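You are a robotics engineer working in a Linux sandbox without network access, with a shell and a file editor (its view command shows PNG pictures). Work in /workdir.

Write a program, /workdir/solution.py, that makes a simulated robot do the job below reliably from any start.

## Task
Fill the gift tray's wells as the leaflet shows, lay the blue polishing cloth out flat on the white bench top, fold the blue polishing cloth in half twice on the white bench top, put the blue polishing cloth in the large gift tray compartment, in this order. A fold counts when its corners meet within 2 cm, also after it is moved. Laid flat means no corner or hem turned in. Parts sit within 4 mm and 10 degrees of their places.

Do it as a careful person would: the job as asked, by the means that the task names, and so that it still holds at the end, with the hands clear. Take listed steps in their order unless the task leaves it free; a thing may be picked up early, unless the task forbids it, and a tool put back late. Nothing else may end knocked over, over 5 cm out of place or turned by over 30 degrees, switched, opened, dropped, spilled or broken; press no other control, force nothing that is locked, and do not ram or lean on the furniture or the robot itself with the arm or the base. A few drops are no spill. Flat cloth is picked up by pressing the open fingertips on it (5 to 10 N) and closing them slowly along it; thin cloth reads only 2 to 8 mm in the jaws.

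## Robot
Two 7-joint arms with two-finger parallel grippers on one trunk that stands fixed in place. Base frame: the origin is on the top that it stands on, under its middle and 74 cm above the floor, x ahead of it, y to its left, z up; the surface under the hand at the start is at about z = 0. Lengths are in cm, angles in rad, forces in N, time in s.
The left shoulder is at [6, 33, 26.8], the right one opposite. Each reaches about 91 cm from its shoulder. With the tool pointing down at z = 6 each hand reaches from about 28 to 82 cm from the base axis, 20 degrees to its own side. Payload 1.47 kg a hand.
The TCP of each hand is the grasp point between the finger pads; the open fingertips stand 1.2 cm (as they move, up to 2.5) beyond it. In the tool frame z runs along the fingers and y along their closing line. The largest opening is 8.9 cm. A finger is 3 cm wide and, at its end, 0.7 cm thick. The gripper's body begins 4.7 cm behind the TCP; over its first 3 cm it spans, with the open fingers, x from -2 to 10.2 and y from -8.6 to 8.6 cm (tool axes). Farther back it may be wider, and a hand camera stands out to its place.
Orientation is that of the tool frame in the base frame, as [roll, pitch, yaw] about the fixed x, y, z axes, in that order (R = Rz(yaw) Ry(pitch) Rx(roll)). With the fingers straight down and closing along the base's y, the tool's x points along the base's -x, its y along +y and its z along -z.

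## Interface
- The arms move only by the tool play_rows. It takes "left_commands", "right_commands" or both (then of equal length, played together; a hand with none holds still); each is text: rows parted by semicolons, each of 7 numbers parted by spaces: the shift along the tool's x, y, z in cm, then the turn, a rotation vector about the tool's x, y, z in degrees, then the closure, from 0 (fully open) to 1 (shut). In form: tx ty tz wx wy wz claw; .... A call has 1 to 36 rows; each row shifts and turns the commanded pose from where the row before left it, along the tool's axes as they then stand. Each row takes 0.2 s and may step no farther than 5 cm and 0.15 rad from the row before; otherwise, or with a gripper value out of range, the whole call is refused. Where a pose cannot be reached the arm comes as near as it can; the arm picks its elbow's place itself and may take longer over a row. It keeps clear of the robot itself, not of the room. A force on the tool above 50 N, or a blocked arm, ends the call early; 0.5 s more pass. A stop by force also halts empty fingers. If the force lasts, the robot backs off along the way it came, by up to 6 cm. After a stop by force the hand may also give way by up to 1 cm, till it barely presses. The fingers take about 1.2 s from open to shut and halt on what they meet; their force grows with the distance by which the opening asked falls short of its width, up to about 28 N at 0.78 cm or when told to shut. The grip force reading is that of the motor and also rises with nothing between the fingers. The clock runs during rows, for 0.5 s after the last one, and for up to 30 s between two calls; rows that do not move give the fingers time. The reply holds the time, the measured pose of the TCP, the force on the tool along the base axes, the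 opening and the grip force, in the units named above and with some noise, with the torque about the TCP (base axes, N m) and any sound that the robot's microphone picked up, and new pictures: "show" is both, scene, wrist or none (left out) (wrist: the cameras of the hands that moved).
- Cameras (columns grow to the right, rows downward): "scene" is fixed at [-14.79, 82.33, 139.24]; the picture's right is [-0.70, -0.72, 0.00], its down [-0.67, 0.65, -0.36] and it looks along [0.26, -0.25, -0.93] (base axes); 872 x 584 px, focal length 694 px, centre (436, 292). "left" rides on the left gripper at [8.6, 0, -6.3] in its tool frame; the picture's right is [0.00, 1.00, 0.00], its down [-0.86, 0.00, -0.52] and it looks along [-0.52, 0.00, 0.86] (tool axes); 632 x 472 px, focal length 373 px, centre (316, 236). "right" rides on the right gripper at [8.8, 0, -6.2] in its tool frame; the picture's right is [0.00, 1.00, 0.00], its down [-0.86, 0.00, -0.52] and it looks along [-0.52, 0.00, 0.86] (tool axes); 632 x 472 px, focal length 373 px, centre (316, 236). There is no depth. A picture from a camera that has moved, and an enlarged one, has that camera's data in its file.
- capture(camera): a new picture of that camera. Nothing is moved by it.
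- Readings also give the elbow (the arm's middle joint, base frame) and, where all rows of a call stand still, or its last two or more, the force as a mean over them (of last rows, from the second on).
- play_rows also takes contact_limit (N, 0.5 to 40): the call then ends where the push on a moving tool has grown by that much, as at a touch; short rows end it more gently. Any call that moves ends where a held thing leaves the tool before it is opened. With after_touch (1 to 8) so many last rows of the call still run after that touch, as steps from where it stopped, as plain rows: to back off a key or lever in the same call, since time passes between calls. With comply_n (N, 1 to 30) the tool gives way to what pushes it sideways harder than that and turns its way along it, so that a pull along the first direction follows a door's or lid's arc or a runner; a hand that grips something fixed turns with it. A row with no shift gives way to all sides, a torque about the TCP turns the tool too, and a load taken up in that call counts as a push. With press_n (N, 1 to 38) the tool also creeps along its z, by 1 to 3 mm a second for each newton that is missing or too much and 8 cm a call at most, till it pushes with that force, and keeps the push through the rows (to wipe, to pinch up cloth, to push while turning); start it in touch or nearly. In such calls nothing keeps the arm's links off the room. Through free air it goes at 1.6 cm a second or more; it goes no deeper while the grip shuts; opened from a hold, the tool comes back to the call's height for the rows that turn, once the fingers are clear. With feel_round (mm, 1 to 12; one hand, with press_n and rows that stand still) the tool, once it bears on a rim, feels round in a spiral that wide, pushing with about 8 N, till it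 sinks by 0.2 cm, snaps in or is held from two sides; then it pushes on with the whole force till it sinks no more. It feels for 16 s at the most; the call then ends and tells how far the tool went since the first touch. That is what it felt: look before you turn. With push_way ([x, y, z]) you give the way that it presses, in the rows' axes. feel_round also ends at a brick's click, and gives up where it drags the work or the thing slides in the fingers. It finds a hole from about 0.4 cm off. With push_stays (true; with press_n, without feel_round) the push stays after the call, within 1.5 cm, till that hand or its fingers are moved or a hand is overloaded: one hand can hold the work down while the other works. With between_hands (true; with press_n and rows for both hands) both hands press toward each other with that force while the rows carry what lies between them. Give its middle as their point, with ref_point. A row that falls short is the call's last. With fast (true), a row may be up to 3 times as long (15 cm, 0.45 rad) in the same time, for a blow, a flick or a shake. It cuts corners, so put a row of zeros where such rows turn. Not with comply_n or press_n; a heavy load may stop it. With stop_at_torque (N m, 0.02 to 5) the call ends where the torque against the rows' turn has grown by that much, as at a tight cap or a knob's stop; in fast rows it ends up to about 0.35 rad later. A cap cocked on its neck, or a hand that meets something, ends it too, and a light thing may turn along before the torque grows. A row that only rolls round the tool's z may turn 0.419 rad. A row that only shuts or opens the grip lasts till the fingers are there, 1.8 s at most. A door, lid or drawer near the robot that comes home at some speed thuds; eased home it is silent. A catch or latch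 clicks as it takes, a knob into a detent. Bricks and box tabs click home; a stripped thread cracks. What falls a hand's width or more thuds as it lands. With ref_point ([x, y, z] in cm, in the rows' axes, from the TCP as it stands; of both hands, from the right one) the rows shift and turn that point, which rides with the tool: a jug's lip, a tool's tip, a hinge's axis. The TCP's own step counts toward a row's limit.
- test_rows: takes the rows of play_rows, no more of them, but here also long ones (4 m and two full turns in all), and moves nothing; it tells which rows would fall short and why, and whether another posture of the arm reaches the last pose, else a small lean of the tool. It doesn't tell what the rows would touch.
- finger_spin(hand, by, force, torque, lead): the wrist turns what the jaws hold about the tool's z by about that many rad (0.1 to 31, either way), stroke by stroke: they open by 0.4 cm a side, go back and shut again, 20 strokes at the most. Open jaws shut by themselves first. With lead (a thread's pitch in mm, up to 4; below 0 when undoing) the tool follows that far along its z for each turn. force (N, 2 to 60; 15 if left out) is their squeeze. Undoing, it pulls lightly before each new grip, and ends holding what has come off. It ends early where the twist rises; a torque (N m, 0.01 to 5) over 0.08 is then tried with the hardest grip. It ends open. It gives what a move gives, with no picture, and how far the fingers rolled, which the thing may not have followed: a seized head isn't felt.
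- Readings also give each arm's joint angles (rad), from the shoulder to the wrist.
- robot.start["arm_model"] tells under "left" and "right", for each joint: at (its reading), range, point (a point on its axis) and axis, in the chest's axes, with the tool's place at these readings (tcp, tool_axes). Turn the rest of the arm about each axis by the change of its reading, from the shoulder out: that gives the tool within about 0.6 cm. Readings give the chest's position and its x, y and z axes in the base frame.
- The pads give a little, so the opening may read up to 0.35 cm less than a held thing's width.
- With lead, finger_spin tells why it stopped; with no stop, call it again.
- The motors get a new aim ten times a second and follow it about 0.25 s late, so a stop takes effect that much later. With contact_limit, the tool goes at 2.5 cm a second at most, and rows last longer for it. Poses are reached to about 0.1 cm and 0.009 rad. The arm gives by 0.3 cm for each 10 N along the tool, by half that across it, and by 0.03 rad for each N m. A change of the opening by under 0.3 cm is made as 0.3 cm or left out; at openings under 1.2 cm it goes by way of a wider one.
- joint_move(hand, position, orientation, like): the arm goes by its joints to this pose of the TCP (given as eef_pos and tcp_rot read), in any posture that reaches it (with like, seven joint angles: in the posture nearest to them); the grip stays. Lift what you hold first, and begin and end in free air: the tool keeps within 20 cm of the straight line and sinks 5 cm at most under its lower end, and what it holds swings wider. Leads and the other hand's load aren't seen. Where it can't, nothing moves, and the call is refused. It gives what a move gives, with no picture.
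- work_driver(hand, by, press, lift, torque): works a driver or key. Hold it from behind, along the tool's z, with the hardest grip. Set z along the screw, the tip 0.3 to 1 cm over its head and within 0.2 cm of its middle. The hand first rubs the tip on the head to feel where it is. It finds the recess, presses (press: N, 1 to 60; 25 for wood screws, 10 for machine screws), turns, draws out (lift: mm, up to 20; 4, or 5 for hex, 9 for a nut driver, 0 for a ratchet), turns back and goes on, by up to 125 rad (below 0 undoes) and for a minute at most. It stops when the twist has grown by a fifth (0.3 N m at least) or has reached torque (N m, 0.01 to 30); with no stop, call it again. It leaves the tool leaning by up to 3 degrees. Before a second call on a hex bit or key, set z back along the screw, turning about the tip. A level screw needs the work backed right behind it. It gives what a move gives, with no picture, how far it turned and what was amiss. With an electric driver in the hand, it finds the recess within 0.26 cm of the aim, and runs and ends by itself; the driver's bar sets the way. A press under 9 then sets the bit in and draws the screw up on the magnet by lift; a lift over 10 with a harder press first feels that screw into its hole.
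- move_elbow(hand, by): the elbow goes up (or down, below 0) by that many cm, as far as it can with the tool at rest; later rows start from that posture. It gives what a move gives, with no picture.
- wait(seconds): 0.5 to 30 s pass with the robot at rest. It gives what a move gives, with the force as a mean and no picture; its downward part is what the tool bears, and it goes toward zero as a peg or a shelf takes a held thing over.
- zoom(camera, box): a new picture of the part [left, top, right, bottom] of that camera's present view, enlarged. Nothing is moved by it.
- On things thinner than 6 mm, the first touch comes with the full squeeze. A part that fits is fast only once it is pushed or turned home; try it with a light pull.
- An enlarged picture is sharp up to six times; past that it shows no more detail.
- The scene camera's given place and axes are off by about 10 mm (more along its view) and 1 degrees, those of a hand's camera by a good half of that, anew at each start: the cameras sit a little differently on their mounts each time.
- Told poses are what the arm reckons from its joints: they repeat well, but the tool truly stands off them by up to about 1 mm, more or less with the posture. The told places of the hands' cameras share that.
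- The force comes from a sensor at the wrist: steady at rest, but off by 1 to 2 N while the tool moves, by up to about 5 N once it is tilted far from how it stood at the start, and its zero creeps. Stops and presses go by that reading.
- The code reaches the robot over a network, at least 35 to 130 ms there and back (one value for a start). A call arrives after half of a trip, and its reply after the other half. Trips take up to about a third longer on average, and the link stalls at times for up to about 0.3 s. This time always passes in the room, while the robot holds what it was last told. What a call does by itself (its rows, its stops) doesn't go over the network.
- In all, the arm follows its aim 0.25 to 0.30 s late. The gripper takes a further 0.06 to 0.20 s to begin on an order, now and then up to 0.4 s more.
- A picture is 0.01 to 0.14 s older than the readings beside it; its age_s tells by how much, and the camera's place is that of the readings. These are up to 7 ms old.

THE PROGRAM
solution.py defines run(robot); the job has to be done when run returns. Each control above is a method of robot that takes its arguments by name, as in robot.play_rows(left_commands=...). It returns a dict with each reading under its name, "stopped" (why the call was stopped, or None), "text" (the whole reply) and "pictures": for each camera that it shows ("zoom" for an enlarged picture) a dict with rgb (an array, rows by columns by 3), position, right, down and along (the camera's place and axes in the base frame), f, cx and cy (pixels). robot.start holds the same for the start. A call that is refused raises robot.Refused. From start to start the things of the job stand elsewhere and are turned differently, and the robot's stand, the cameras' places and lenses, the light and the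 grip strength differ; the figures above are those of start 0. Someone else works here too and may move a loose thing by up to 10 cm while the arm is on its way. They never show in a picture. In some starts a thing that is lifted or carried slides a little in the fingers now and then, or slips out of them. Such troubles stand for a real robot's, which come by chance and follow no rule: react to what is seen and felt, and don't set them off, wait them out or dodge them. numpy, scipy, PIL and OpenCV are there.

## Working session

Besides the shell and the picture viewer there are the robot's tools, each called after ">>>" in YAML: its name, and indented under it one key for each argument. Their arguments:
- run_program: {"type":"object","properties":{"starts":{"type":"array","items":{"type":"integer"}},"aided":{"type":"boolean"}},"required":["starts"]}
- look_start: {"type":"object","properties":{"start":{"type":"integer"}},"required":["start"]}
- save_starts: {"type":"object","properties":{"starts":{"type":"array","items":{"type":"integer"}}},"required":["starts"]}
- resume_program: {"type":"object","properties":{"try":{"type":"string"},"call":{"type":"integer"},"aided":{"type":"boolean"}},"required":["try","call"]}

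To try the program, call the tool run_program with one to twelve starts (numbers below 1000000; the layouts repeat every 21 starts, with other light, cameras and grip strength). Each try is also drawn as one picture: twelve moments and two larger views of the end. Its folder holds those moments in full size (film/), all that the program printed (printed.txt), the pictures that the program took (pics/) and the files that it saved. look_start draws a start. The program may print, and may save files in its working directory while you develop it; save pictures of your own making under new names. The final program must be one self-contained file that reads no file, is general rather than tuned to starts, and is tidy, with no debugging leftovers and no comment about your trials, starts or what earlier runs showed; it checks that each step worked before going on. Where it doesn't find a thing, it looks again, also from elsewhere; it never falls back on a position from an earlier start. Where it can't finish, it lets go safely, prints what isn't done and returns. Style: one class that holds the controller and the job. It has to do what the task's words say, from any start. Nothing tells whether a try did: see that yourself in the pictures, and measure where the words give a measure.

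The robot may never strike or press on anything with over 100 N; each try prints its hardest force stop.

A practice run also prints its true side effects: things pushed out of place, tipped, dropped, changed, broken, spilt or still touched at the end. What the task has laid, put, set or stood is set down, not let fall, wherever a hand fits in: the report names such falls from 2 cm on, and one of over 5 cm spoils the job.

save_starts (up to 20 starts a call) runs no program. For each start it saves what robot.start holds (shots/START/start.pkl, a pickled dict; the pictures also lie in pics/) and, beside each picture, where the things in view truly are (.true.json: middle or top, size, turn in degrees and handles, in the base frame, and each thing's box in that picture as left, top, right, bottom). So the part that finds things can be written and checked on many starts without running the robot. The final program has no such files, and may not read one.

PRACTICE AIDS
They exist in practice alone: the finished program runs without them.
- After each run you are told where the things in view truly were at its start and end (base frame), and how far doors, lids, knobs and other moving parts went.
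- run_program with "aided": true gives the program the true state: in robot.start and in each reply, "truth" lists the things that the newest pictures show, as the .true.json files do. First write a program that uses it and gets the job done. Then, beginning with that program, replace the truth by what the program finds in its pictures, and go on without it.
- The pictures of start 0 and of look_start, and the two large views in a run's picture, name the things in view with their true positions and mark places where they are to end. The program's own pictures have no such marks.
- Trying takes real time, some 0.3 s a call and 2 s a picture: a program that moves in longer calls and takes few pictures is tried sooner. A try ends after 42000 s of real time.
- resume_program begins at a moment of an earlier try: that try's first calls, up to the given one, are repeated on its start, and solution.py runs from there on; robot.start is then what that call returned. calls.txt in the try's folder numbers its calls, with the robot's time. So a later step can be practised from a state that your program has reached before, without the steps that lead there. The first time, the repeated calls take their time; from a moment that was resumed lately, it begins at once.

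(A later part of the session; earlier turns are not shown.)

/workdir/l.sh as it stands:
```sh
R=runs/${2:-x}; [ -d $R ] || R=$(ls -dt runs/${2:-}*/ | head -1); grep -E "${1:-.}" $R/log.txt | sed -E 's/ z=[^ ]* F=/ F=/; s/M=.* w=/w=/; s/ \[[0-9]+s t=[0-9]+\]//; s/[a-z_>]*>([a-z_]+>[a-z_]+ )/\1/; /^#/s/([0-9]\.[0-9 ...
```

```bash
cd /workdir && cat dev/dbg.py dev/e29.py dev/e28.py dev/state.py mk.sh l.sh dev/cv.py dev/cr.py dev/ed.py; ls; ls runs 2>/dev/null | tail -20
```

```text
import pickle as _pk, time as _tm, sys as _sys, traceback as _tb
np.set_printoptions(precision=2, suppress=True, linewidth=200)
_log = open('log.txt', 'w')
def LOG(*a): print(*a, file=_log, flush=True)
class Spy:
    def __init__(s, robot):
        s.r = robot; s.start = robot.start; s.Refused = robot.Refused; s.n = 0; s.st = dict(robot.start); s.truth = robot.start.get('truth'); s.t0 = _tm.time(); s.job = None
    def __getattr__(s, name):
        f = getattr(s.r, name)
        def call(**k):
            who = '>'.join(x.name for x in _tb.extract_stack()[-7:-1] if x.name not in ('g', 'play', 'follow', 'run', '<module>', 'main', '_run_module_as_main', '_run_code', '<lambda>', '<listcomp>'))
            r = f(**k); s.n += 1
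            s.truth = r.get('truth', s.truth)
            if name in ('capture', 'zoom'):
                pic = list(r['pictures'].values())[0]
                _pk.dump({**{a: b for a, b in pic.items() if a != 'rgb'}, 'cam': k['camera'], 'truth': s.truth, 'who': who, 'job': {a: b for a, b in vars(s.job).items() if a not in ('robot', 'now')} if s.job else None,
                          'png': cv2.imencode('.png', pic['rgb'])[1], 'st': {a: b for a, b in s.st.items() if a not in ('pictures', 'truth')}}, open(f'c{s.n:03d}.pkl', 'wb'))
                LOG(f'#{s.n} cap {k["camera"]} {who}')
                if 'see_cloth' in who: s.cloth()
            else:
                s.st.update(r)
                hands = [h for h in ('left', 'right') if h+'_commands' in k or k.get('hand') == h]
                for h in hands:
                    LOG(f"#{s.n} [{_tm.time()-s.t0:.0f}s t={s.st['t']:.0f}] {who} {h[0]} {pose_of(s.st[h+'_eef_pos'], Rotation.from_euler('xyz', s.st[h+'_tcp_rot']).as_matrix())} z={s.st[h+'_eef_pos'][2]} F={np.array(s.st[h+'_contact_force'])} M={np.array(s.st[h+'_moment'])*100} w={s.st[h+"_width"]},g={s.st[h+'_grip_force']} q3,7={s.st[h+'_joint angles'][2]:.1f},{s.st[h+'_joint angles'][6]:.1f}")
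                for l in r['text'].split('\n'):
                    if not l.startswith(('t:', 'left_', 'right_', 'chest', 'head pan', 'stops so', 'hardest', 'truth')) and ('joints allow' not in l or 'out of reach' in l) and 'push on the' not in l and 'as much as was asked' not in l: LOG('    !!', l.replace("out of reach, approached as far as the arm can", "OOR")[:250])
            return r
        return call
    def things(s, name): return [t for t in s.truth or [] if name in t['name']]
    def cloth(s):
        for t in s.things('polishing cloth'): LOG('CLOTH', t['own_corners'], 'open', t['lies_open'], 'top', t['top_z']); return np.array(t['own_corners'])
def begin(robot):
    spy = Spy(robot); j = GiftPacker(spy); spy.job = j
    for h in SHOULDER:
        if robot.start[h+'_grip_force'] > 5: j.opening[h] = 0.0
    j.clutter['shirt'] = [(20, -8, 11, 11)]
    return spy, j
def trace(*names):
    def wrapm(name):
        f = getattr(GiftPacker, name)
        def g(*a, **k):
            r = f(*a, **k)
            def fmt(v):
                if isinstance(v, SimpleNamespace): return '{'+' '.join(f'{a}={fmt(b)}' for a, b in vars(v).items() if np.size(b) < 13)+'}'
                if isinstance(v, (list, tuple)): return '['+' '.join(map(fmt, v))+']'
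                return f'{v:.2f}' if isinstance(v, (float, np.floating)) else str(v).replace('\n', '')
            LOG('   =', name, fmt(r), a[0].tray if name in ('track_tray', 'calibrate') else '')
            return r
        setattr(GiftPacker, name, g)
    for n in names: wrapm(n)
def guarded(f):
    def run(robot):
        try: f(robot)
        except Exception as e: LOG('FAIL', _tb.format_exc()); print('FAIL', repr(e))
    return run
def snap(*names):
    def wrapm(name):
        f = getattr(GiftPacker, name)
        def g(j, hands, *a, **k):
            r = f(j, hands, *a, **k)
            for h in hands: j.robot.capture(camera=h)
            return r
        setattr(GiftPacker, name, g)
    for n in names: wrapm(n)
def watch(*names):
    play = GiftPacker.play
    def g(j, paths, *a, **k):
        r = play(j, paths, *a, **k); st = [x.name for x in _tb.extract_stack()]
        if any(all(p in st for p in n.split('>')) for n in names) and 'travel' not in st and 'touch_down' not in st:
            for h in paths: j.robot.capture(camera=h)
            j.robot.cloth()
        return r
    g.__code__ = g.__code__.replace(co_name='g'); GiftPacker.play = g
_fo = frame_of
def frame_of(cloth, *a):
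    f = _fo(cloth, *a); LOG('FRAME area %.2f' % (cloth.area/28.4**2), 'mid', f.middle, 'h %.0f' % f.heading, 'sides', f.sides, 'skew %.1f stray %.1f' % (f.skew, f.stray), 'ang', [round(t.angle) for t in corners_of(cloth, *a)]); return f
class suppress:
    def __init__(s, *e): s.e = e
    def __enter__(s): pass
    def __exit__(s, t, e, tb):
        if t and issubclass(t, s.e): LOG('    !! SUPPRESSED', e, [x.name for x in _tb.extract_tb(tb)]); return True
SPREAD_ROUNDS = 9
@guarded
def run(robot):
    s, j = begin(robot); j.clutter = {}
    trace('pick_up', 'insert', 'stretch', 'pinch'); watch('fold', 'take_by_back', 'lay_in_tray')
    j.find_bearings(); j.fill_wells(); j.go_home(LEFT); j.clutter.pop('cloth')
    LOG('FILLED', j.filled)
    j.fold_away(j.spread_cloth()); j.fold_across(); j.take_by_back(j.slide_to_edge()); j.lay_in_tray()
    j.see_pack(j.on_tray(COMPARTMENT), j.tray[2])
def shot(s, j): j.rest(1.0); s.capture(camera=RIGHT); s.cloth()
@guarded
def run(robot):
    s, j = resume(robot); trace('pinch'); j.go_home(LEFT)
    cloth = j.see_cloth()
    tips = [tip_of(cloth, cloth.outline @ toward(angle)) for angle in range(0, 360, 30)]
    LOG([(t.xy, round(t.angle)) for t in tips])
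    tip = max(tips, key=lambda tip: length(tip.xy - cloth.middle) - 3 * max(0, abs(length(tip.xy - SHOULDER[LEFT][:2]) - 33) - 7))
    j.touch_down({LEFT: tip}, {LEFT: -150}, 3.3, 4.6, 7.5); j.pinch({LEFT: tip.inward}, 0.1)
    j.steer([LEFT], [[raised(j.tips(LEFT), 9)], [pose_at((31, 33), 43, -180)]], 3.5)
    j.travel(RIGHT, pose_at((31, -5), 28, -270, (0, -45))); shot(s, j)
    p = j.pose(LEFT)
    for pat in ([(0, 6, 0), (0, 0, 0), (0, -6, 0), (0, 0, 0)]*3, [(0, 6, 0), (0, -6, 0)]*5, [(0, 0, 12), (0, 0, 12), (0, 0, -2), (0, 0, -2)]*3):
        j.play({LEFT: [shifted(p, d[:2], d[2]) for d in pat+[(0, 0, 0)]]}, fast=True); s.capture(camera=RIGHT); s.cloth(); shot(s, j)
STATE = _pk.loads(b'\x80\x04\x95\xaf#\x00\x00\x00\x00\x00\x00}\x94(\x8c\x05mount\x94}\x94(\x8c\x04left\x94\x8c\x16numpy._core.multiarray\x94\x8c\x0c_reconstruct\x94\x93\x94\x8c\x05numpy\x94\x8c\x07ndarray\x94\x93\x94K\x00\x85\x94C\x01b\x94\x87\x94R\x94(K\x01K\x07\x85\x94h\x07\x8c\x05dtype\x94\x93\x94\x8c\x02f8\x94\x89\x88\x87\x94R\x94(K\x03\x8c\x01<\x94NNNJ\xff\xff\xff\xffJ\xff\xff\xff\xffK\x00t\x94b\x89C8\xeb\xfa\xe1\x93\x11\xed\xa0?A\x8bcr\xb9\x91\xc6?!\xf2\x00\xf4\x9f\x89\xdf\xbf|d\xc8p2\xbc\xcc\xbf\xe7\x16\xe5\x7f\\f\xc2\xbf}\x156iC\x13\xb3?K&\xa3\x19\xe8:\xd3\xbf\x94t\x94b\x8c\x05right\x94h\x06h\tK\x00\x85\x94h\x0b\x87\x94R\x94(K\x01K\x07\x85\x94h\x13\x89C8\x00\x00\x00\x00\x00\x00\x00\x00\x00\x00\x00\x00\x00\x00\x00\x00\x00\x00\x00\x00\x00\x00\x00\x00\x00\x00\x00\x00\x00\x00\x00\x00\x00\x00\x00\x00\x00\x00\x00\x00\x00\x00\x00\x00\x00\x00\x00\x00\x00\x00\x00\x00\x00\x00\x00\x00\x94t\x94bu\x8c\x05white\x94}\x94(h\x18h\x06h\tK\x00\x85\x94h\x0b\x87\x94R\x94(K\x01K\x03\x85\x94h\x10\x8c\x02f4\x94\x89\x88\x87\x94R\x94(K\x03h\x14NNNJ\xff\xff\xff\xffJ\xff\xff\xff\xffK\x00t\x94b\x89C\x0c\x1c,:C\xce\xef6C\x0c\xb2/C\x94t\x94bh\x03h\x06h\tK\x00\x85\x94h\x0b\x87\x94R\x94(K\x01K\x03\x85\x94h\'\x89C\x0c\xc8=\x1bC\xa4c\x12C,\x8d\x07C\x94t\x94bu\x8c\x04tray\x94h\x06h\tK\x00\x85\x94h\x0b\x87\x94R\x94(K\x01K\x03\x85\x94h\x13\x89C\x18#\xb2\xa3\xb0\xd7\xc40@\xe7\x1c.\xd9J\xaeS@l\xe1\xd6M\xb9W\xbb\xbf\x94t\x94b\x8c\x07leaflet\x94h\x06h\tK\x00\x85\x94h\x0b\x87\x94R\x94(K\x01K\x03\x85\x94h\x13\x89C\x18\xab\xaa\xaa\xaa\xaa\x0eE@\xab\xaa\xaa\xaa\xaa&R@\x00\x00\x00\x00\x00\x00\xf4\xbf\x94t\x94b\x8c\x07clutter\x94}\x94(\x8c\x07laundry\x94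]\x94(]\x94(h\x04\x8c\x06scalar\x94\x93\x94h\x10\x8c\x02f8\x94\x89\x88\x87\x94R\x94(K\x03h\x14NNNJ\xff\xff\xff\xffJ\xff\xff\xff\xffK\x00t\x94bC\x08\xb8\x1e\x85\xebQ88@\x94\x86\x94R\x94hEhHC\x08\xcd\xcc\xcc\xcc\xcc\x8c1\xc0\x94\x86\x94R\x94G?\xf3333333hEh\x10\x8c\x02f4\x94\x89\x88\x87\x94R\x94(K\x03h\x14NNNJ\xff\xff\xff\xffJ\xff\xff\xff\xffK\x00t\x94bC\x04\xef\x8f\x8f@\x94\x86\x94R\x94e]\x94(hEhHC\x08\xb8\x1e\x85\xebQ8:@\x94\x86\x94R\x94hEhHC\x08\xcd\xcc\xcc\xcc\xcc\x8c1\xc0\x94\x86\x94R\x94G?\xf3333333hEhRC\x04\xdd$\x16@\x94\x86\x94R\x94e]\x94(hEhHC\x08\xb8\x1e\x85\xebQ80@\x94\x86\x94R\x94hEhHC\x08\x9a\x99\x99\x99\x99\x19/\xc0\x94\x86\x94R\x94G?\xf3333333hEhRC\x04\xdd$\x16@\x94\x86\x94R\x94e]\x94(hEhHC\x08\xb8\x1e\x85\xebQ82@\x94\x86\x94R\x94hEhHC\x08\x9a\x99\x99\x99\x99\x19/\xc0\x94\x86\x94R\x94G?\xf3333333hEhRC\x04\xf7;\xb4@\x94\x86\x94R\x94e]\x94(hEhHC\x08\xb8\x1e\x85\xebQ84@\x94\x86\x94R\x94hEhHC\x08\x9a\x99\x99\x99\x99\x19/\xc0\x94\x86\x94R\x94G?\xf3333333hEhRC\x04V\xf65@\x94\x86\x94R\x94e]\x94(hEhHC\x08\xb8\x1e\x85\xebQ86@\x94\x86\x94R\x94hEhHC\x08\x9a\x99\x99\x99\x99\x19/\xc0\x94\x86\x94R\x94G?\xf3333333hEhRC\x04fN\x7f@\x94\x86\x94R\x94e]\x94(hEhHC\x08\xb8\x1e\x85\xebQ88@\x94\x86\x94R\x94hEhHC\x08\x9a\x99\x99\x99\x99\x19/\xc0\x94\x86\x94R\x94G?\xf3333333hEhRC\x04x\xb9\xf8@\x94\x86\x94R\x94e]\x94(hEhHC\x08\xb8\x1e\x85\xebQ8:@\x94\x86\x94R\x94hEhHC\x08\x9a\x99\x99\x99\x99\x19/\xc0\x94\x86\x94R\x94G?\xf3333333hEhRC\x04\xef\x8f\x8f@\x94\x86\x94R\x94e]\x94(hEhHC\x08p=\n\xd7\xa3p(@\x94\x86\x94R\x94hEhHC\x08\x9a\x99\x99\x99\x99\x19+\xc0\x94\x86\x94R\x94G?\xf3333333hEhRC\x04\xdd$\x16@\x94\x86\x94R\x94e]\x94(hEhHC\x08p=\n\xd7\xa3p,@\x94\x86\x94R\x94hEhHC\x08\x9a\x99\x99\x99\x99\x19+\xc0\x94\x86\x94R\x94G?\xf3333333hEhRC\x04\xef\x8f\x8f@\x94\x86\x94R\x94e]\x94(hEhHC\x08\xb8\x1e\x85\xebQ80@\x94\x86\x94R\x94hEhHC\x08\x9a\x99\x99\x99\x99\x19+\xc0\x94\x86\x94R\x94G?\xf3333333hEhRC\x04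;S\xa4@\x94\x86\x94R\x94e]\x94(hEhHC\x08\xb8\x1e\x85\xebQ82@\x94\x86\x94R\x94hEhHC\x08\x9a\x99\x99\x99\x99\x19+\xc0\x94\x86\x94R\x94G?\xf3333333hEhRC\x04b\xbe\x06A\x94\x86\x94R\x94e]\x94(hEhHC\x08\xb8\x1e\x85\xebQ84@\x94\x86\x94R\x94hEhHC\x08\x9a\x99\x99\x99\x99\x19+\xc0\x94\x86\x94R\x94G?\xf3333333hEhRC\x04L\xab\xed@\x94\x86\x94R\x94e]\x94(hEhHC\x08\xb8\x1e\x85\xebQ86@\x94\x86\x94R\x94hEhHC\x08\x9a\x99\x99\x99\x99\x19+\xc0\x94\x86\x94R\x94G?\xf3333333hEhRC\x04\x08\x94\xfd@\x94\x86\x94R\x94e]\x94(hEhHC\x08\xb8\x1e\x85\xebQ88@\x94\x86\x94R\x94hEhHC\x08\x9a\x99\x99\x99\x99\x19+\xc0\x94\x86\x94R\x94G?\xf3333333hEhRC\x04"\xfd(A\x94\x86\x94R\x94e]\x94(hEhHC\x08\xb8\x1e\x85\xebQ8:@\x94\x86\x94R\x94hEhHC\x08\x9a\x99\x99\x99\x99\x19+\xc0\x94\x86\x94R\x94G?\xf3333333hEhRC\x04\xbc\xd0\xe8@\x94\x86\x94R\x94e]\x94(hEhHC\x08\xb8\x1e\x85\xebQ8<@\x94\x86\x94R\x94hEhHC\x08\x9a\x99\x99\x99\x99\x19+\xc0\x94\x86\x94R\x94G?\xf3333333hEhRC\x04\xee|_@\x94\x86\x94R\x94e]\x94(hEhHC\x08p=\n\xd7\xa3p$@\x94\x86\x94R\x94hEhHC\x08\x9a\x99\x99\x99\x99\x19\'\xc0\x94\x86\x94R\x94G?\xf3333333hEhRC\x04\xdd$\x16@\x94\x86\x94R\x94e]\x94(hEhHC\x08p=\n\xd7\xa3p(@\x94\x86\x94R\x94hEhHC\x08\x9a\x99\x99\x99\x99\x19\'\xc0\x94\x86\x94R\x94G?\xf3333333hEhRC\x04;S\xa4@\x94\x86\x94R\x94e]\x94(hEhHC\x08p=\n\xd7\xa3p,@\x94\x86\x94R\x94hEhHC\x08\x9a\x99\x99\x99\x99\x19\'\xc0\x94\x86\x94R\x94G?\xf3333333hEhRC\x04b\xbe\x06A\x94\x86\x94R\x94e]\x94(hEhHC\x08\xb8\x1e\x85\xebQ80@\x94\x86\x94R\x94hEhHC\x08\x9a\x99\x99\x99\x99\x19\'\xc0\x94\x86\x94R\x94G?\xf3333333hEhRC\x04\xae\x81\x1bA\x94\x86\x94R\x94e]\x94(hEhHC\x08\xb8\x1e\x85\xebQ82@\x94\x86\x94R\x94hEhHC\x08\x9a\x99\x99\x99\x99\x19\'\xc0\x94\x86\x94R\x94G?\xf3333333hEhRC\x04\'S;A\x94\x86\x94R\x94e]\x94(hEhHC\x08\xb8\x1e\x85\xebQ84@\x94\x86\x94R\x94hEhHC\x08\x9a\x99\x99\x99\x99\x19\'\xc0\x94\x86\x94R\x94G?\xf3333333G@(\x00\x00\x00\x00\x00\x00e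]\x94(hEhHC\x08\xb8\x1e\x85\xebQ86@\x94\x86\x94R\x94hEhHC\x08\x9a\x99\x99\x99\x99\x19\'\xc0\x94\x86\x94R\x94G?\xf3333333G@(\x00\x00\x00\x00\x00\x00e]\x94(hEhHC\x08\xb8\x1e\x85\xebQ88@\x94\x86\x94R\x94hEhHC\x08\x9a\x99\x99\x99\x99\x19\'\xc0\x94\x86\x94R\x94G?\xf3333333hEhRC\x04P\x8d\x13A\x94\x86\x94R\x94e]\x94(hEhHC\x08\xb8\x1e\x85\xebQ8:@\x94\x86\x94R\x94hEhHC\x08\x9a\x99\x99\x99\x99\x19\'\xc0\x94\x86\x94R\x94G?\xf3333333hEhRC\x04\x7fj\x94@\x94\x86\x94R\x94e]\x94(hEhHC\x08p=\n\xd7\xa3p$@\x94\x86\x94R\x94hEhHC\x08\x9a\x99\x99\x99\x99\x19#\xc0\x94\x86\x94R\x94G?\xf3333333hEhRC\x04\x7fj\x94@\x94\x86\x94R\x94e]\x94(hEhHC\x08p=\n\xd7\xa3p(@\x94\x86\x94R\x94hEhHC\x08\x9a\x99\x99\x99\x99\x19#\xc0\x94\x86\x94R\x94G?\xf3333333hEhRC\x04\xc0\xb2\x0eA\x94\x86\x94R\x94e]\x94(hEhHC\x08p=\n\xd7\xa3p,@\x94\x86\x94R\x94hEhHC\x08\x9a\x99\x99\x99\x99\x19#\xc0\x94\x86\x94R\x94G?\xf3333333hEhRC\x04\'S;A\x94\x86\x94R\x94e]\x94(hEhHC\x08\xb8\x1e\x85\xebQ80@\x94\x86\x94R\x94hEhHC\x08\x9a\x99\x99\x99\x99\x19#\xc0\x94\x86\x94R\x94G?\xf3333333G@(\x00\x00\x00\x00\x00\x00e]\x94(hEhHC\x08\xb8\x1e\x85\xebQ82@\x94\x86\x94R\x94hEhHC\x08\x9a\x99\x99\x99\x99\x19#\xc0\x94\x86\x94R\x94G?\xf3333333G@(\x00\x00\x00\x00\x00\x00e]\x94(hEhHC\x08\xb8\x1e\x85\xebQ84@\x94\x86\x94R\x94hEhHC\x08\x9a\x99\x99\x99\x99\x19#\xc0\x94\x86\x94R\x94G?\xf3333333G@(\x00\x00\x00\x00\x00\x00e]\x94(hEhHC\x08\xb8\x1e\x85\xebQ86@\x94\x86\x94R\x94hEhHC\x08\x9a\x99\x99\x99\x99\x19#\xc0\x94\x86\x94R\x94G?\xf3333333G@(\x00\x00\x00\x00\x00\x00e]\x94(hEhHC\x08\xb8\x1e\x85\xebQ88@\x94\x86\x94R\x94hEhHC\x08\x9a\x99\x99\x99\x99\x19#\xc0\x94\x86\x94R\x94G?\xf3333333hEhRC\x04\xc9^3A\x94\x86\x94R\x94e]\x94(hEhHC\x08\xb8\x1e\x85\xebQ8:@\x94\x86\x94R\x94hEhHC\x08\x9a\x99\x99\x99\x99\x19#\xc0\x94\x86\x94R\x94G?\xf3333333hEhRC\x04\xbc\xd0\xe8@\x94\x86\x94R\x94e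]\x94(hEhHC\x08\xb8\x1e\x85\xebQ8<@\x94\x86\x94R\x94hEhHC\x08\x9a\x99\x99\x99\x99\x19#\xc0\x94\x86\x94R\x94G?\xf3333333hEhRC\x04\xef\x8f\x8f@\x94\x86\x94R\x94e]\x94(hEhHC\x08p=\n\xd7\xa3p$@\x94\x86\x94R\x94hEhHC\x08333333\x1e\xc0\x94\x86\x94R\x94G?\xf3333333hEhRC\x04\xf7;\xb4@\x94\x86\x94R\x94e]\x94(hEhHC\x08p=\n\xd7\xa3p(@\x94\x86\x94R\x94hEhHC\x08333333\x1e\xc0\x94\x86\x94R\x94G?\xf3333333hEhRC\x04\x1e\xa7\x16A\x94\x86\x94R\x94e]\x94(hEhHC\x08p=\n\xd7\xa3p,@\x94\x86\x94R\x94hEhHC\x08333333\x1e\xc0\x94\x86\x94R\x94G?\xf3333333hEhRC\x04jj+A\x94\x86\x94R\x94e]\x94(hEhHC\x08\xb8\x1e\x85\xebQ80@\x94\x86\x94R\x94hEhHC\x08333333\x1e\xc0\x94\x86\x94R\x94G?\xf3333333hEhRC\x04\xae\x81\x1bA\x94\x86\x94R\x94e]\x94(hEhHC\x08\xb8\x1e\x85\xebQ82@\x94\x86\x94R\x94hEhHC\x08333333\x1e\xc0\x94\x86\x94R\x94G?\xf3333333hEhRC\x04\'S;A\x94\x86\x94R\x94e]\x94(hEhHC\x08\xb8\x1e\x85\xebQ84@\x94\x86\x94R\x94hEhHC\x08333333\x1e\xc0\x94\x86\x94R\x94G?\xf3333333G@(\x00\x00\x00\x00\x00\x00e]\x94(hEhHC\x08\xb8\x1e\x85\xebQ86@\x94\x86\x94R\x94hEhHC\x08333333\x1e\xc0\x94\x86\x94R\x94G?\xf3333333hEhRC\x04\'S;A\x94\x86\x94R\x94e]\x94(hEhHC\x08\xb8\x1e\x85\xebQ88@\x94\x86\x94R\x94hEhHC\x08333333\x1e\xc0\x94\x86\x94R\x94G?\xf3333333hEhRC\x04b\xbe\x06A\x94\x86\x94R\x94e]\x94(hEhHC\x08\xb8\x1e\x85\xebQ8:@\x94\x86\x94R\x94hEhHC\x08333333\x1e\xc0\x94\x86\x94R\x94G?\xf3333333hEhRC\x04\xf7;\xb4@\x94\x86\x94R\x94e]\x94(hEhHC\x08\xb8\x1e\x85\xebQ8<@\x94\x86\x94R\x94hEhHC\x08333333\x1e\xc0\x94\x86\x94R\x94G?\xf3333333hEhRC\x04\xdd$\x16@\x94\x86\x94R\x94e]\x94(hEhHC\x08p=\n\xd7\xa3p$@\x94\x86\x94R\x94hEhHC\x08333333\x16\xc0\x94\x86\x94R\x94G?\xf3333333hEhRC\x04V\xf65@\x94\x86\x94R\x94e]\x94(hEhHC\x08p=\n\xd7\xa3p(@\x94\x86\x94R\x94hEhHC\x08333333\x16\xc0\x94\x86\x94R\x94G?\xf3333333hEhRC\x04\xb4$\xc4@\x94\x86\x94R\x94e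]\x94(hEhHC\x08p=\n\xd7\xa3p,@\x94\x86\x94R\x94hEhHC\x08333333\x16\xc0\x94\x86\x94R\x94G?\xf3333333hEhRC\x04\xb4$\xc4@\x94\x86\x94R\x94e]\x94(hEhHC\x08\xb8\x1e\x85\xebQ80@\x94\x86\x94R\x94hEhHC\x08333333\x16\xc0\x94\x86\x94R\x94G?\xf3333333hEhRC\x04;S\xa4@\x94\x86\x94R\x94e]\x94(hEhHC\x08\xb8\x1e\x85\xebQ82@\x94\x86\x94R\x94hEhHC\x08333333\x16\xc0\x94\x86\x94R\x94G?\xf3333333hEhRC\x04b\xbe\x06A\x94\x86\x94R\x94e]\x94(hEhHC\x08\xb8\x1e\x85\xebQ84@\x94\x86\x94R\x94hEhHC\x08333333\x16\xc0\x94\x86\x94R\x94G?\xf3333333G@(\x00\x00\x00\x00\x00\x00e]\x94(hEhHC\x08\xb8\x1e\x85\xebQ86@\x94\x86\x94R\x94hEhHC\x08333333\x16\xc0\x94\x86\x94R\x94G?\xf3333333hEhRC\x04\xae\x81\x1bA\x94\x86\x94R\x94e]\x94(hEhHC\x08\xb8\x1e\x85\xebQ88@\x94\x86\x94R\x94hEhHC\x08333333\x16\xc0\x94\x86\x94R\x94G?\xf3333333hEhRC\x04;S\xa4@\x94\x86\x94R\x94e]\x94(hEhHC\x08\xb8\x1e\x85\xebQ8:@\x94\x86\x94R\x94hEhHC\x08333333\x16\xc0\x94\x86\x94R\x94G?\xf3333333hEhRC\x04\xdd$\x16@\x94\x86\x94R\x94e]\x94(hEhHC\x08p=\n\xd7\xa3p(@\x94\x86\x94R\x94hEhHC\x08ffffff\x0c\xc0\x94\x86\x94R\x94G?\xf3333333hEhRC\x04\x7fj\x94@\x94\x86\x94R\x94e]\x94(hEhHC\x08p=\n\xd7\xa3p,@\x94\x86\x94R\x94hEhHC\x08ffffff\x0c\xc0\x94\x86\x94R\x94G?\xf3333333hEhRC\x04;S\xa4@\x94\x86\x94R\x94e]\x94(hEhHC\x08\xb8\x1e\x85\xebQ80@\x94\x86\x94R\x94hEhHC\x08ffffff\x0c\xc0\x94\x86\x94R\x94G?\xf3333333hEhRC\x04V\xf65@\x94\x86\x94R\x94e]\x94(hEhHC\x08\xb8\x1e\x85\xebQ82@\x94\x86\x94R\x94hEhHC\x08ffffff\x0c\xc0\x94\x86\x94R\x94G?\xf3333333hEhRC\x04L\xab\xed@\x94\x86\x94R\x94e]\x94(hEhHC\x08\xb8\x1e\x85\xebQ84@\x94\x86\x94R\x94hEhHC\x08ffffff\x0c\xc0\x94\x86\x94R\x94G?\xf3333333G@(\x00\x00\x00\x00\x00\x00e]\x94(hEhHC\x08\xb8\x1e\x85\xebQ86@\x94\x86\x94R\x94hEhHC\x08ffffff\x0c\xc0\x94\x86\x94R\x94G?\xf3333333hEhRC\x04L7\x01A\x94\x86\x94R\x94e]\x94(hEhHC\x08\xb8\x1e\x85\xebQ88@\x94\x86\x94R\x94hEhHC\x08ffffff\x0c\xc0\x94\x86\x94R\x94G?\xf3333333hEhRC\x04\xee|_@\x94\x86\x94R\x94e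]\x94(hEhHC\x08p=\n\xd7\xa3p$@\x94\x86\x94R\x94hEhHC\x08\xcc\xcc\xcc\xcc\xcc\xcc\xf8\xbf\x94\x86\x94R\x94G?\xf3333333hEhRC\x04\xdd$\x16@\x94\x86\x94R\x94e]\x94(hEhHC\x08p=\n\xd7\xa3p(@\x94\x86\x94R\x94hEhHC\x08\xcc\xcc\xcc\xcc\xcc\xcc\xf8\xbf\x94\x86\x94R\x94G?\xf3333333hEhRC\x04fN\x7f@\x94\x86\x94R\x94e]\x94(hEhHC\x08p=\n\xd7\xa3p,@\x94\x86\x94R\x94hEhHC\x08\xcc\xcc\xcc\xcc\xcc\xcc\xf8\xbf\x94\x86\x94R\x94G?\xf3333333hEhRC\x04\x08\x94\xfd@\x94\x86\x94R\x94e]\x94(hEhHC\x08\xb8\x1e\x85\xebQ80@\x94\x86\x94R\x94hEhHC\x08\xcc\xcc\xcc\xcc\xcc\xcc\xf8\xbf\x94\x86\x94R\x94G?\xf3333333hEhRC\x04L\xab\xed@\x94\x86\x94R\x94e]\x94(hEhHC\x08\xb8\x1e\x85\xebQ82@\x94\x86\x94R\x94hEhHC\x08\xcc\xcc\xcc\xcc\xcc\xcc\xf8\xbf\x94\x86\x94R\x94G?\xf3333333hEhRC\x04P\x8d\x13A\x94\x86\x94R\x94e]\x94(hEhHC\x08\xb8\x1e\x85\xebQ84@\x94\x86\x94R\x94hEhHC\x08\xcc\xcc\xcc\xcc\xcc\xcc\xf8\xbf\x94\x86\x94R\x94G?\xf3333333hEhRC\x04\x08 \x11A\x94\x86\x94R\x94e]\x94(hEhHC\x08\xb8\x1e\x85\xebQ86@\x94\x86\x94R\x94hEhHC\x08\xcc\xcc\xcc\xcc\xcc\xcc\xf8\xbf\x94\x86\x94R\x94G?\xf3333333hEhRC\x04\x90\xc2\xdd@\x94\x86\x94R\x94e]\x94(hEhHC\x08\xb8\x1e\x85\xebQ88@\x94\x86\x94R\x94hEhHC\x08\xcc\xcc\xcc\xcc\xcc\xcc\xf8\xbf\x94\x86\x94R\x94G?\xf3333333hEhRC\x04\xdd$\x16@\x94\x86\x94R\x94e]\x94(hEhHC\x08p=\n\xd7\xa3p(@\x94\x86\x94R\x94hEhHC\x08\xd0\xcc\xcc\xcc\xcc\xcc\xdc?\x94\x86\x94R\x94G?\xf3333333hEhRC\x04\xdd$\x16@\x94\x86\x94R\x94e]\x94(hEhHC\x08p=\n\xd7\xa3p,@\x94\x86\x94R\x94hEhHC\x08\xd0\xcc\xcc\xcc\xcc\xcc\xdc?\x94\x86\x94R\x94G?\xf3333333hEhRC\x04\x87\x16\xb9@\x94\x86\x94R\x94e]\x94(hEhHC\x08\xb8\x1e\x85\xebQ80@\x94\x86\x94R\x94hEhHC\x08\xd0\xcc\xcc\xcc\xcc\xcc\xdc?\x94\x86\x94R\x94G?\xf3333333hEhRC\x04\xf7;\xb4@\x94\x86\x94R\x94e]\x94(hEhHC\x08\xb8\x1e\x85\xebQ82@\x94\x86\x94R\x94hEhHC\x08\xd0\xcc\xcc\xcc\xcc\xcc\xdc?\x94\x86\x94R\x94G?\xf3333333hEhRC\x04\x7fj\x94@\x94\x86\x94R\x94e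]\x94(hEhHC\x08\xb8\x1e\x85\xebQ84@\x94\x86\x94R\x94hEhHC\x08\xd0\xcc\xcc\xcc\xcc\xcc\xdc?\x94\x86\x94R\x94G?\xf3333333hEhRC\x04\xef\x8f\x8f@\x94\x86\x94R\x94e]\x94(hEhHC\x08\xb8\x1e\x85\xebQ86@\x94\x86\x94R\x94hEhHC\x08\xd0\xcc\xcc\xcc\xcc\xcc\xdc?\x94\x86\x94R\x94G?\xf3333333hEhRC\x04\xee|_@\x94\x86\x94R\x94ee\x8c\x05cloth\x94]\x94(]\x94(hEhHC\x08\x00\x00\x00\x00\x00\x005@\x94\x86\x94R\x94hEhHC\x08\xf6(\\\x8f\xc2\x95B@\x94\x86\x94R\x94G?\xf3333333hEhRC\x04\xac\x1c\xf2?\x94\x86\x94R\x94e]\x94(hEhHC\x08\x00\x00\x00\x00\x00\x007@\x94\x86\x94R\x94hEhHC\x08\xf6(\\\x8f\xc2\x95B@\x94\x86\x94R\x94G?\xf3333333hEhRC\x04\x98\x86\x1b@\x94\x86\x94R\x94e]\x94(hEhHC\x08\x00\x00\x00\x00\x00\x009@\x94\x86\x94R\x94hEhHC\x08\xf6(\\\x8f\xc2\x95B@\x94\x86\x94R\x94G?\xf3333333hEhRC\x04\xac\x1c\xf2?\x94\x86\x94R\x94e]\x94(hEhHC\x08\x00\x00\x00\x00\x00\x00;@\x94\x86\x94R\x94hEhHC\x08\xf6(\\\x8f\xc2\x95B@\x94\x86\x94R\x94G?\xf3333333hEhRC\x04\xf0\xa7\xa2?\x94\x86\x94R\x94e]\x94(hEhHC\x08\x00\x00\x00\x00\x00\x003@\x94\x86\x94R\x94hEhHC\x08\xf6(\\\x8f\xc2\x95C@\x94\x86\x94R\x94G?\xf3333333hEhRC\x04wJ\n@\x94\x86\x94R\x94e]\x94(hEhHC\x08\x00\x00\x00\x00\x00\x005@\x94\x86\x94R\x94hEhHC\x08\xf6(\\\x8f\xc2\x95C@\x94\x86\x94R\x94G?\xf3333333hEhRC\x04\xcc\xb9\x86@\x94\x86\x94R\x94e]\x94(hEhHC\x08\x00\x00\x00\x00\x00\x007@\x94\x86\x94R\x94hEhHC\x08\xf6(\\\x8f\xc2\x95C@\x94\x86\x94R\x94G?\xf3333333hEhRC\x04\t8\x9d@\x94\x86\x94R\x94e]\x94(hEhHC\x08\x00\x00\x00\x00\x00\x009@\x94\x86\x94R\x94hEhHC\x08\xf6(\\\x8f\xc2\x95C@\x94\x86\x94R\x94G?\xf3333333hEhRC\x04\xe8\xfb\x8b@\x94\x86\x94R\x94e]\x94(hEhHC\x08\x00\x00\x00\x00\x00\x00;@\x94\x86\x94R\x94hEhHC\x08\xf6(\\\x8f\xc2\x95C@\x94\x86\x94R\x94G?\xf3333333hEhRC\x04r=p@\x94\x86\x94R\x94e]\x94(hEhHC\x08\x00\x00\x00\x00\x00\x00=@\x94\x86\x94R\x94hEhHC\x08\xf6(\\\x8f\xc2\x95C@\x94\x86\x94R\x94G?\xf3333333hEhRC\x04\xb4\xc8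 @\x94\x86\x94R\x94e]\x94(hEhHC\x08\x00\x00\x00\x00\x00\x001@\x94\x86\x94R\x94hEhHC\x08\xf6(\\\x8f\xc2\x95D@\x94\x86\x94R\x94G?\xf3333333hEhRC\x042 \xc5?\x94\x86\x94R\x94e]\x94(hEhHC\x08\x00\x00\x00\x00\x00\x003@\x94\x86\x94R\x94hEhHC\x08\xf6(\\\x8f\xc2\x95D@\x94\x86\x94R\x94G?\xf3333333hEhRC\x04w7|@\x94\x86\x94R\x94e]\x94(hEhHC\x08\x00\x00\x00\x00\x00\x005@\x94\x86\x94R\x94hEhHC\x08\xf6(\\\x8f\xc2\x95D@\x94\x86\x94R\x94G?\xf3333333hEhRC\x04:\x12\xb7@\x94\x86\x94R\x94e]\x94(hEhHC\x08\x00\x00\x00\x00\x00\x007@\x94\x86\x94R\x94hEhHC\x08\xf6(\\\x8f\xc2\x95D@\x94\x86\x94R\x94G?\xf3333333G@\x1a\x00\x00\x00\x00\x00\x00e]\x94(hEhHC\x08\x00\x00\x00\x00\x00\x009@\x94\x86\x94R\x94hEhHC\x08\xf6(\\\x8f\xc2\x95D@\x94\x86\x94R\x94G?\xf3333333G@\x1a\x00\x00\x00\x00\x00\x00e]\x94(hEhHC\x08\x00\x00\x00\x00\x00\x00;@\x94\x86\x94R\x94hEhHC\x08\xf6(\\\x8f\xc2\x95D@\x94\x86\x94R\x94G?\xf3333333hEhRC\x04\xe8\xfb\x8b@\x94\x86\x94R\x94e]\x94(hEhHC\x08\x00\x00\x00\x00\x00\x00=@\x94\x86\x94R\x94hEhHC\x08\xf6(\\\x8f\xc2\x95D@\x94\x86\x94R\x94G?\xf3333333hEhRC\x04\xac\x1c\xf2?\x94\x86\x94R\x94e]\x94(hEhHC\x08\x00\x00\x00\x00\x00\x00&@\x94\x86\x94R\x94hEhHC\x08\xf6(\\\x8f\xc2\x95E@\x94\x86\x94R\x94G?\xf3333333hEhRC\x04\xf0\xa7\xa2?\x94\x86\x94R\x94e]\x94(hEhHC\x08\x00\x00\x00\x00\x00\x00*@\x94\x86\x94R\x94hEhHC\x08\xf6(\\\x8f\xc2\x95E@\x94\x86\x94R\x94G?\xf3333333hEhRC\x04\xac\x1c\xf2?\x94\x86\x94R\x94e]\x94(hEhHC\x08\x00\x00\x00\x00\x00\x00.@\x94\x86\x94R\x94hEhHC\x08\xf6(\\\x8f\xc2\x95E@\x94\x86\x94R\x94G?\xf3333333hEhRC\x04\xf0\xa7\xa2?\x94\x86\x94R\x94e]\x94(hEhHC\x08\x00\x00\x00\x00\x00\x001@\x94\x86\x94R\x94hEhHC\x08\xf6(\\\x8f\xc2\x95E@\x94\x86\x94R\x94G?\xf3333333hEhRC\x04\xd5\x042@\x94\x86\x94R\x94e]\x94(hEhHC\x08\x00\x00\x00\x00\x00\x003@\x94\x86\x94R\x94hEhHC\x08\xf6(\\\x8f\xc2\x95E@\x94\x86\x94R\x94G?\xf3333333hEhRC\x04\x0b5\xa3@\x94\x86\x94R\x94e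]\x94(hEhHC\x08\x00\x00\x00\x00\x00\x005@\x94\x86\x94R\x94hEhHC\x08\xf6(\\\x8f\xc2\x95E@\x94\x86\x94R\x94G?\xf3333333G@\x1a\x00\x00\x00\x00\x00\x00e]\x94(hEhHC\x08\x00\x00\x00\x00\x00\x007@\x94\x86\x94R\x94hEhHC\x08\xf6(\\\x8f\xc2\x95E@\x94\x86\x94R\x94G?\xf3333333G@\x1a\x00\x00\x00\x00\x00\x00e]\x94(hEhHC\x08\x00\x00\x00\x00\x00\x009@\x94\x86\x94R\x94hEhHC\x08\xf6(\\\x8f\xc2\x95E@\x94\x86\x94R\x94G?\xf3333333G@\x1a\x00\x00\x00\x00\x00\x00e]\x94(hEhHC\x08\x00\x00\x00\x00\x00\x00;@\x94\x86\x94R\x94hEhHC\x08\xf6(\\\x8f\xc2\x95E@\x94\x86\x94R\x94G?\xf3333333hEhRC\x04\xc9\xbc\x80@\x94\x86\x94R\x94e]\x94(hEhHC\x08\x00\x00\x00\x00\x00\x00=@\x94\x86\x94R\x94hEhHC\x08\xf6(\\\x8f\xc2\x95E@\x94\x86\x94R\x94G?\xf3333333hEhRC\x042 \xc5?\x94\x86\x94R\x94e]\x94(hEhHC\x08\x00\x00\x00\x00\x00\x00*@\x94\x86\x94R\x94hEhHC\x08\xf6(\\\x8f\xc2\x95F@\x94\x86\x94R\x94G?\xf3333333hEhRC\x04wJ\n@\x94\x86\x94R\x94e]\x94(hEhHC\x08\x00\x00\x00\x00\x00\x00.@\x94\x86\x94R\x94hEhHC\x08\xf6(\\\x8f\xc2\x95F@\x94\x86\x94R\x94G?\xf3333333hEhRC\x04r=p@\x94\x86\x94R\x94e]\x94(hEhHC\x08\x00\x00\x00\x00\x00\x001@\x94\x86\x94R\x94hEhHC\x08\xf6(\\\x8f\xc2\x95F@\x94\x86\x94R\x94G?\xf3333333hEhRC\x04\xea\xf8\x91@\x94\x86\x94R\x94e]\x94(hEhHC\x08\x00\x00\x00\x00\x00\x003@\x94\x86\x94R\x94hEhHC\x08\xf6(\\\x8f\xc2\x95F@\x94\x86\x94R\x94G?\xf3333333hEhRC\x04\x17\xd9\x9f@\x94\x86\x94R\x94e]\x94(hEhHC\x08\x00\x00\x00\x00\x00\x005@\x94\x86\x94R\x94hEhHC\x08\xf6(\\\x8f\xc2\x95F@\x94\x86\x94R\x94G?\xf3333333hEhRC\x04F\xb6\xb3@\x94\x86\x94R\x94e]\x94(hEhHC\x08\x00\x00\x00\x00\x00\x007@\x94\x86\x94R\x94hEhHC\x08\xf6(\\\x8f\xc2\x95F@\x94\x86\x94R\x94G?\xf3333333G@\x1a\x00\x00\x00\x00\x00\x00e]\x94(hEhHC\x08\x00\x00\x00\x00\x00\x009@\x94\x86\x94R\x94hEhHC\x08\xf6(\\\x8f\xc2\x95F@\x94\x86\x94R\x94G?\xf3333333hEhRC\x04WT\xbc@\x94\x86\x94R\x94e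]\x94(hEhHC\x08\x00\x00\x00\x00\x00\x00;@\x94\x86\x94R\x94hEhHC\x08\xf6(\\\x8f\xc2\x95F@\x94\x86\x94R\x94G?\xf3333333hEhRC\x045\xbfY@\x94\x86\x94R\x94e]\x94(hEhHC\x08\x00\x00\x00\x00\x00\x00=@\x94\x86\x94R\x94hEhHC\x08\xf6(\\\x8f\xc2\x95F@\x94\x86\x94R\x94G?\xf3333333hEhRC\x04\xf0\xa7\xa2?\x94\x86\x94R\x94e]\x94(hEhHC\x08\x00\x00\x00\x00\x00\x00*@\x94\x86\x94R\x94hEhHC\x08\xf6(\\\x8f\xc2\x95G@\x94\x86\x94R\x94G?\xf3333333hEhRC\x04\xf6@C@\x94\x86\x94R\x94e]\x94(hEhHC\x08\x00\x00\x00\x00\x00\x00.@\x94\x86\x94R\x94hEhHC\x08\xf6(\\\x8f\xc2\x95G@\x94\x86\x94R\x94G?\xf3333333hEhRC\x04\x17\xd9\x9f@\x94\x86\x94R\x94e]\x94(hEhHC\x08\x00\x00\x00\x00\x00\x001@\x94\x86\x94R\x94hEhHC\x08\xf6(\\\x8f\xc2\x95G@\x94\x86\x94R\x94G?\xf3333333hEhRC\x04w7|@\x94\x86\x94R\x94e]\x94(hEhHC\x08\x00\x00\x00\x00\x00\x003@\x94\x86\x94R\x94hEhHC\x08\xf6(\\\x8f\xc2\x95G@\x94\x86\x94R\x94G?\xf3333333hEhRC\x04\xb4\xc8 @\x94\x86\x94R\x94e]\x94(hEhHC\x08\x00\x00\x00\x00\x00\x005@\x94\x86\x94R\x94hEhHC\x08\xf6(\\\x8f\xc2\x95G@\x94\x86\x94R\x94G?\xf3333333hEhRC\x04\x12\x83H@\x94\x86\x94R\x94e]\x94(hEhHC\x08\x00\x00\x00\x00\x00\x007@\x94\x86\x94R\x94hEhHC\x08\xf6(\\\x8f\xc2\x95G@\x94\x86\x94R\x94G?\xf3333333hEhRC\x04\xcc\xb9\x86@\x94\x86\x94R\x94e]\x94(hEhHC\x08\x00\x00\x00\x00\x00\x009@\x94\x86\x94R\x94hEhHC\x08\xf6(\\\x8f\xc2\x95G@\x94\x86\x94R\x94G?\xf3333333hEhRC\x04\xfb\x96\x9a@\x94\x86\x94R\x94e]\x94(hEhHC\x08\x00\x00\x00\x00\x00\x00;@\x94\x86\x94R\x94hEhHC\x08\xf6(\\\x8f\xc2\x95G@\x94\x86\x94R\x94G?\xf3333333hEhRC\x04\x98\x86\x1b@\x94\x86\x94R\x94e]\x94(hEhHC\x08\x00\x00\x00\x00\x00\x00*@\x94\x86\x94R\x94hEhHC\x08\xf6(\\\x8f\xc2\x95H@\x94\x86\x94R\x94G?\xf3333333hEhRC\x04\xb4\xc8 @\x94\x86\x94R\x94e]\x94(hEhHC\x08\x00\x00\x00\x00\x00\x00.@\x94\x86\x94R\x94hEhHC\x08\xf6(\\\x8f\xc2\x95H@\x94\x86\x94R\x94G?\xf3333333hEhRC\x04\xb4\xc8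 @\x94\x86\x94R\x94e]\x94(hEhHC\x08\x00\x00\x00\x00\x00\x001@\x94\x86\x94R\x94hEhHC\x08\xf6(\\\x8f\xc2\x95H@\x94\x86\x94R\x94G?\xf3333333hEhRC\x04\xac\x1c\xf2?\x94\x86\x94R\x94e]\x94(hEhHC\x08\x00\x00\x00\x00\x00\x007@\x94\x86\x94R\x94hEhHC\x08\xf6(\\\x8f\xc2\x95H@\x94\x86\x94R\x94G?\xf3333333hEhRC\x04\xd5\x042@\x94\x86\x94R\x94e]\x94(hEhHC\x08\x00\x00\x00\x00\x00\x009@\x94\x86\x94R\x94hEhHC\x08\xf6(\\\x8f\xc2\x95H@\x94\x86\x94R\x94G?\xf3333333hEhRC\x04\x19}T@\x94\x86\x94R\x94e]\x94(hEhHC\x08\x00\x00\x00\x00\x00\x00;@\x94\x86\x94R\x94hEhHC\x08\xf6(\\\x8f\xc2\x95H@\x94\x86\x94R\x94G?\xf3333333hEhRC\x04\xf0\xa7\xa2?\x94\x86\x94R\x94e]\x94(hEhHC\x08\x00\x00\x00\x00\x00\x007@\x94\x86\x94R\x94hEhHC\x08\xf6(\\\x8f\xc2\x95I@\x94\x86\x94R\x94G?\xf3333333hEhRC\x04\xd5\x042@\x94\x86\x94R\x94e]\x94(hEhHC\x08\x00\x00\x00\x00\x00\x009@\x94\x86\x94R\x94hEhHC\x08\xf6(\\\x8f\xc2\x95I@\x94\x86\x94R\x94G?\xf3333333hEhRC\x04\xf0\xa7\xa2?\x94\x86\x94R\x94e]\x94(hEhHC\x08\x00\x00\x00\x00\x00\x007@\x94\x86\x94R\x94hEhHC\x08\xf6(\\\x8f\xc2\x95J@\x94\x86\x94R\x94G?\xf3333333hEhRC\x04\xf0\xa7\xa2?\x94\x86\x94R\x94eeu\x8c\x06filled\x94\x8f\x94(K\x00K\x01K\x02K\x03K\x04\x90u.')
< truncated lines 108-111 >
...a-z_]+>[a-z_]+ )/\1/; /^#/s/([0-9]\.[0-9])[0-9]([] ])/\1\2/g; s/,g=.*//' | tr -s ' ' | cut -c1-170
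import sys
exec(open('/workdir/dev/off.py').read())
def ortho(f,box=(8,63,-3,57),s=5.4):
    j,v=restore(f); X,Y=np.meshgrid(np.arange(box[1],box[0],-1/s),np.arange(box[3],box[2],-1/s),indexing='ij')
    im=sample(v,v.rgb[...,::-1],at_height(np.dstack([X,Y]),0.3)); im=(255*(im/255)**0.75).astype(np.uint8); lab=f.split('/')[-2][9:]+':'+f[-7:-4]
    for t in v.truth or []:
        if 'polishing' in t['name']:
            lab+=' %s'%t['lies_open']
            for i,c in enumerate(t['own_corners']): cv2.circle(im,(int((box[3]-c[1])*s),int((box[1]-c[0])*s)),3,[(0,0,255),(0,255,0),(255,0,255),(0,255,255)][i],1)
    cv2.putText(im,lab,(3,16),0,0.55,(0,0,255),2); return im
def files(run,who='see_cloth'):
    return [f for f in sorted(glob.glob(f"/workdir/runs/{run}*/c*.pkl")) if who in pickle.load(open(f,'rb'))['who']]
if __name__=='__main__':
    F=files(sys.argv[1]); F=eval('F['+(sys.argv[2] if len(sys.argv)>2 else ':')+']'); n=int(sys.argv[3]) if len(sys.argv)>3 else 4
    montage([ortho(f) for f in F],n,min(324,1400//n),'/workdir/tmp/a.png')
import sys
exec(open('/workdir/dev/off.py').read())
F=sorted(glob.glob(f'/workdir/runs/{sys.argv[1]}*/c*.pkl')); F=eval(sys.argv[2]) if len(sys.argv)>2 else F; n=int(sys.argv[3]) if len(sys.argv)>3 else 4; h=int(sys.argv[4]) if len(sys.argv)>4 else 170
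ims=[]
for f in F:
    p=load(f); im=p['rgb'][...,::-1]
    if h and p['cam']!='scene': im=im[max(0,290-int(h*0.8)):290+int(h*0.5),316-h:316+h]
    im=(255*(im/255.)**0.7).astype(np.uint8).copy(); cv2.putText(im,f.split('/')[-2][9:]+':'+f[-7:-4]+p['cam'][0],(3,20),0,0.6,(0,0,255),2); ims.append(im)
montage(ims,n,min(340,1400//n),'/workdir/tmp/a.png')
def ed(p, *pairs):
    p='/workdir/src/'+p+'.py'; s=open(p).read()
    for a,b in zip(pairs[::2],pairs[1::2]):
        assert s.count(a)==1, (p,a,s.count(a))
        s=s.replace(a,b)
    open(p,'w').write(s)
__pycache__
dev
l.sh
mk.sh
montage.py
pics
runs
shots
solution.py
src
start0
tab.py
tmp
v.sh
051_start9
052_start2
053_start2
054_start2
055_start2
056_start2
057_start2
058_start1
058_start12
058_start2
058_start3
058_start4
058_start6
059_start12
059_start13
059_start19
059_start20
059_start5
059_start7
060_start2
```

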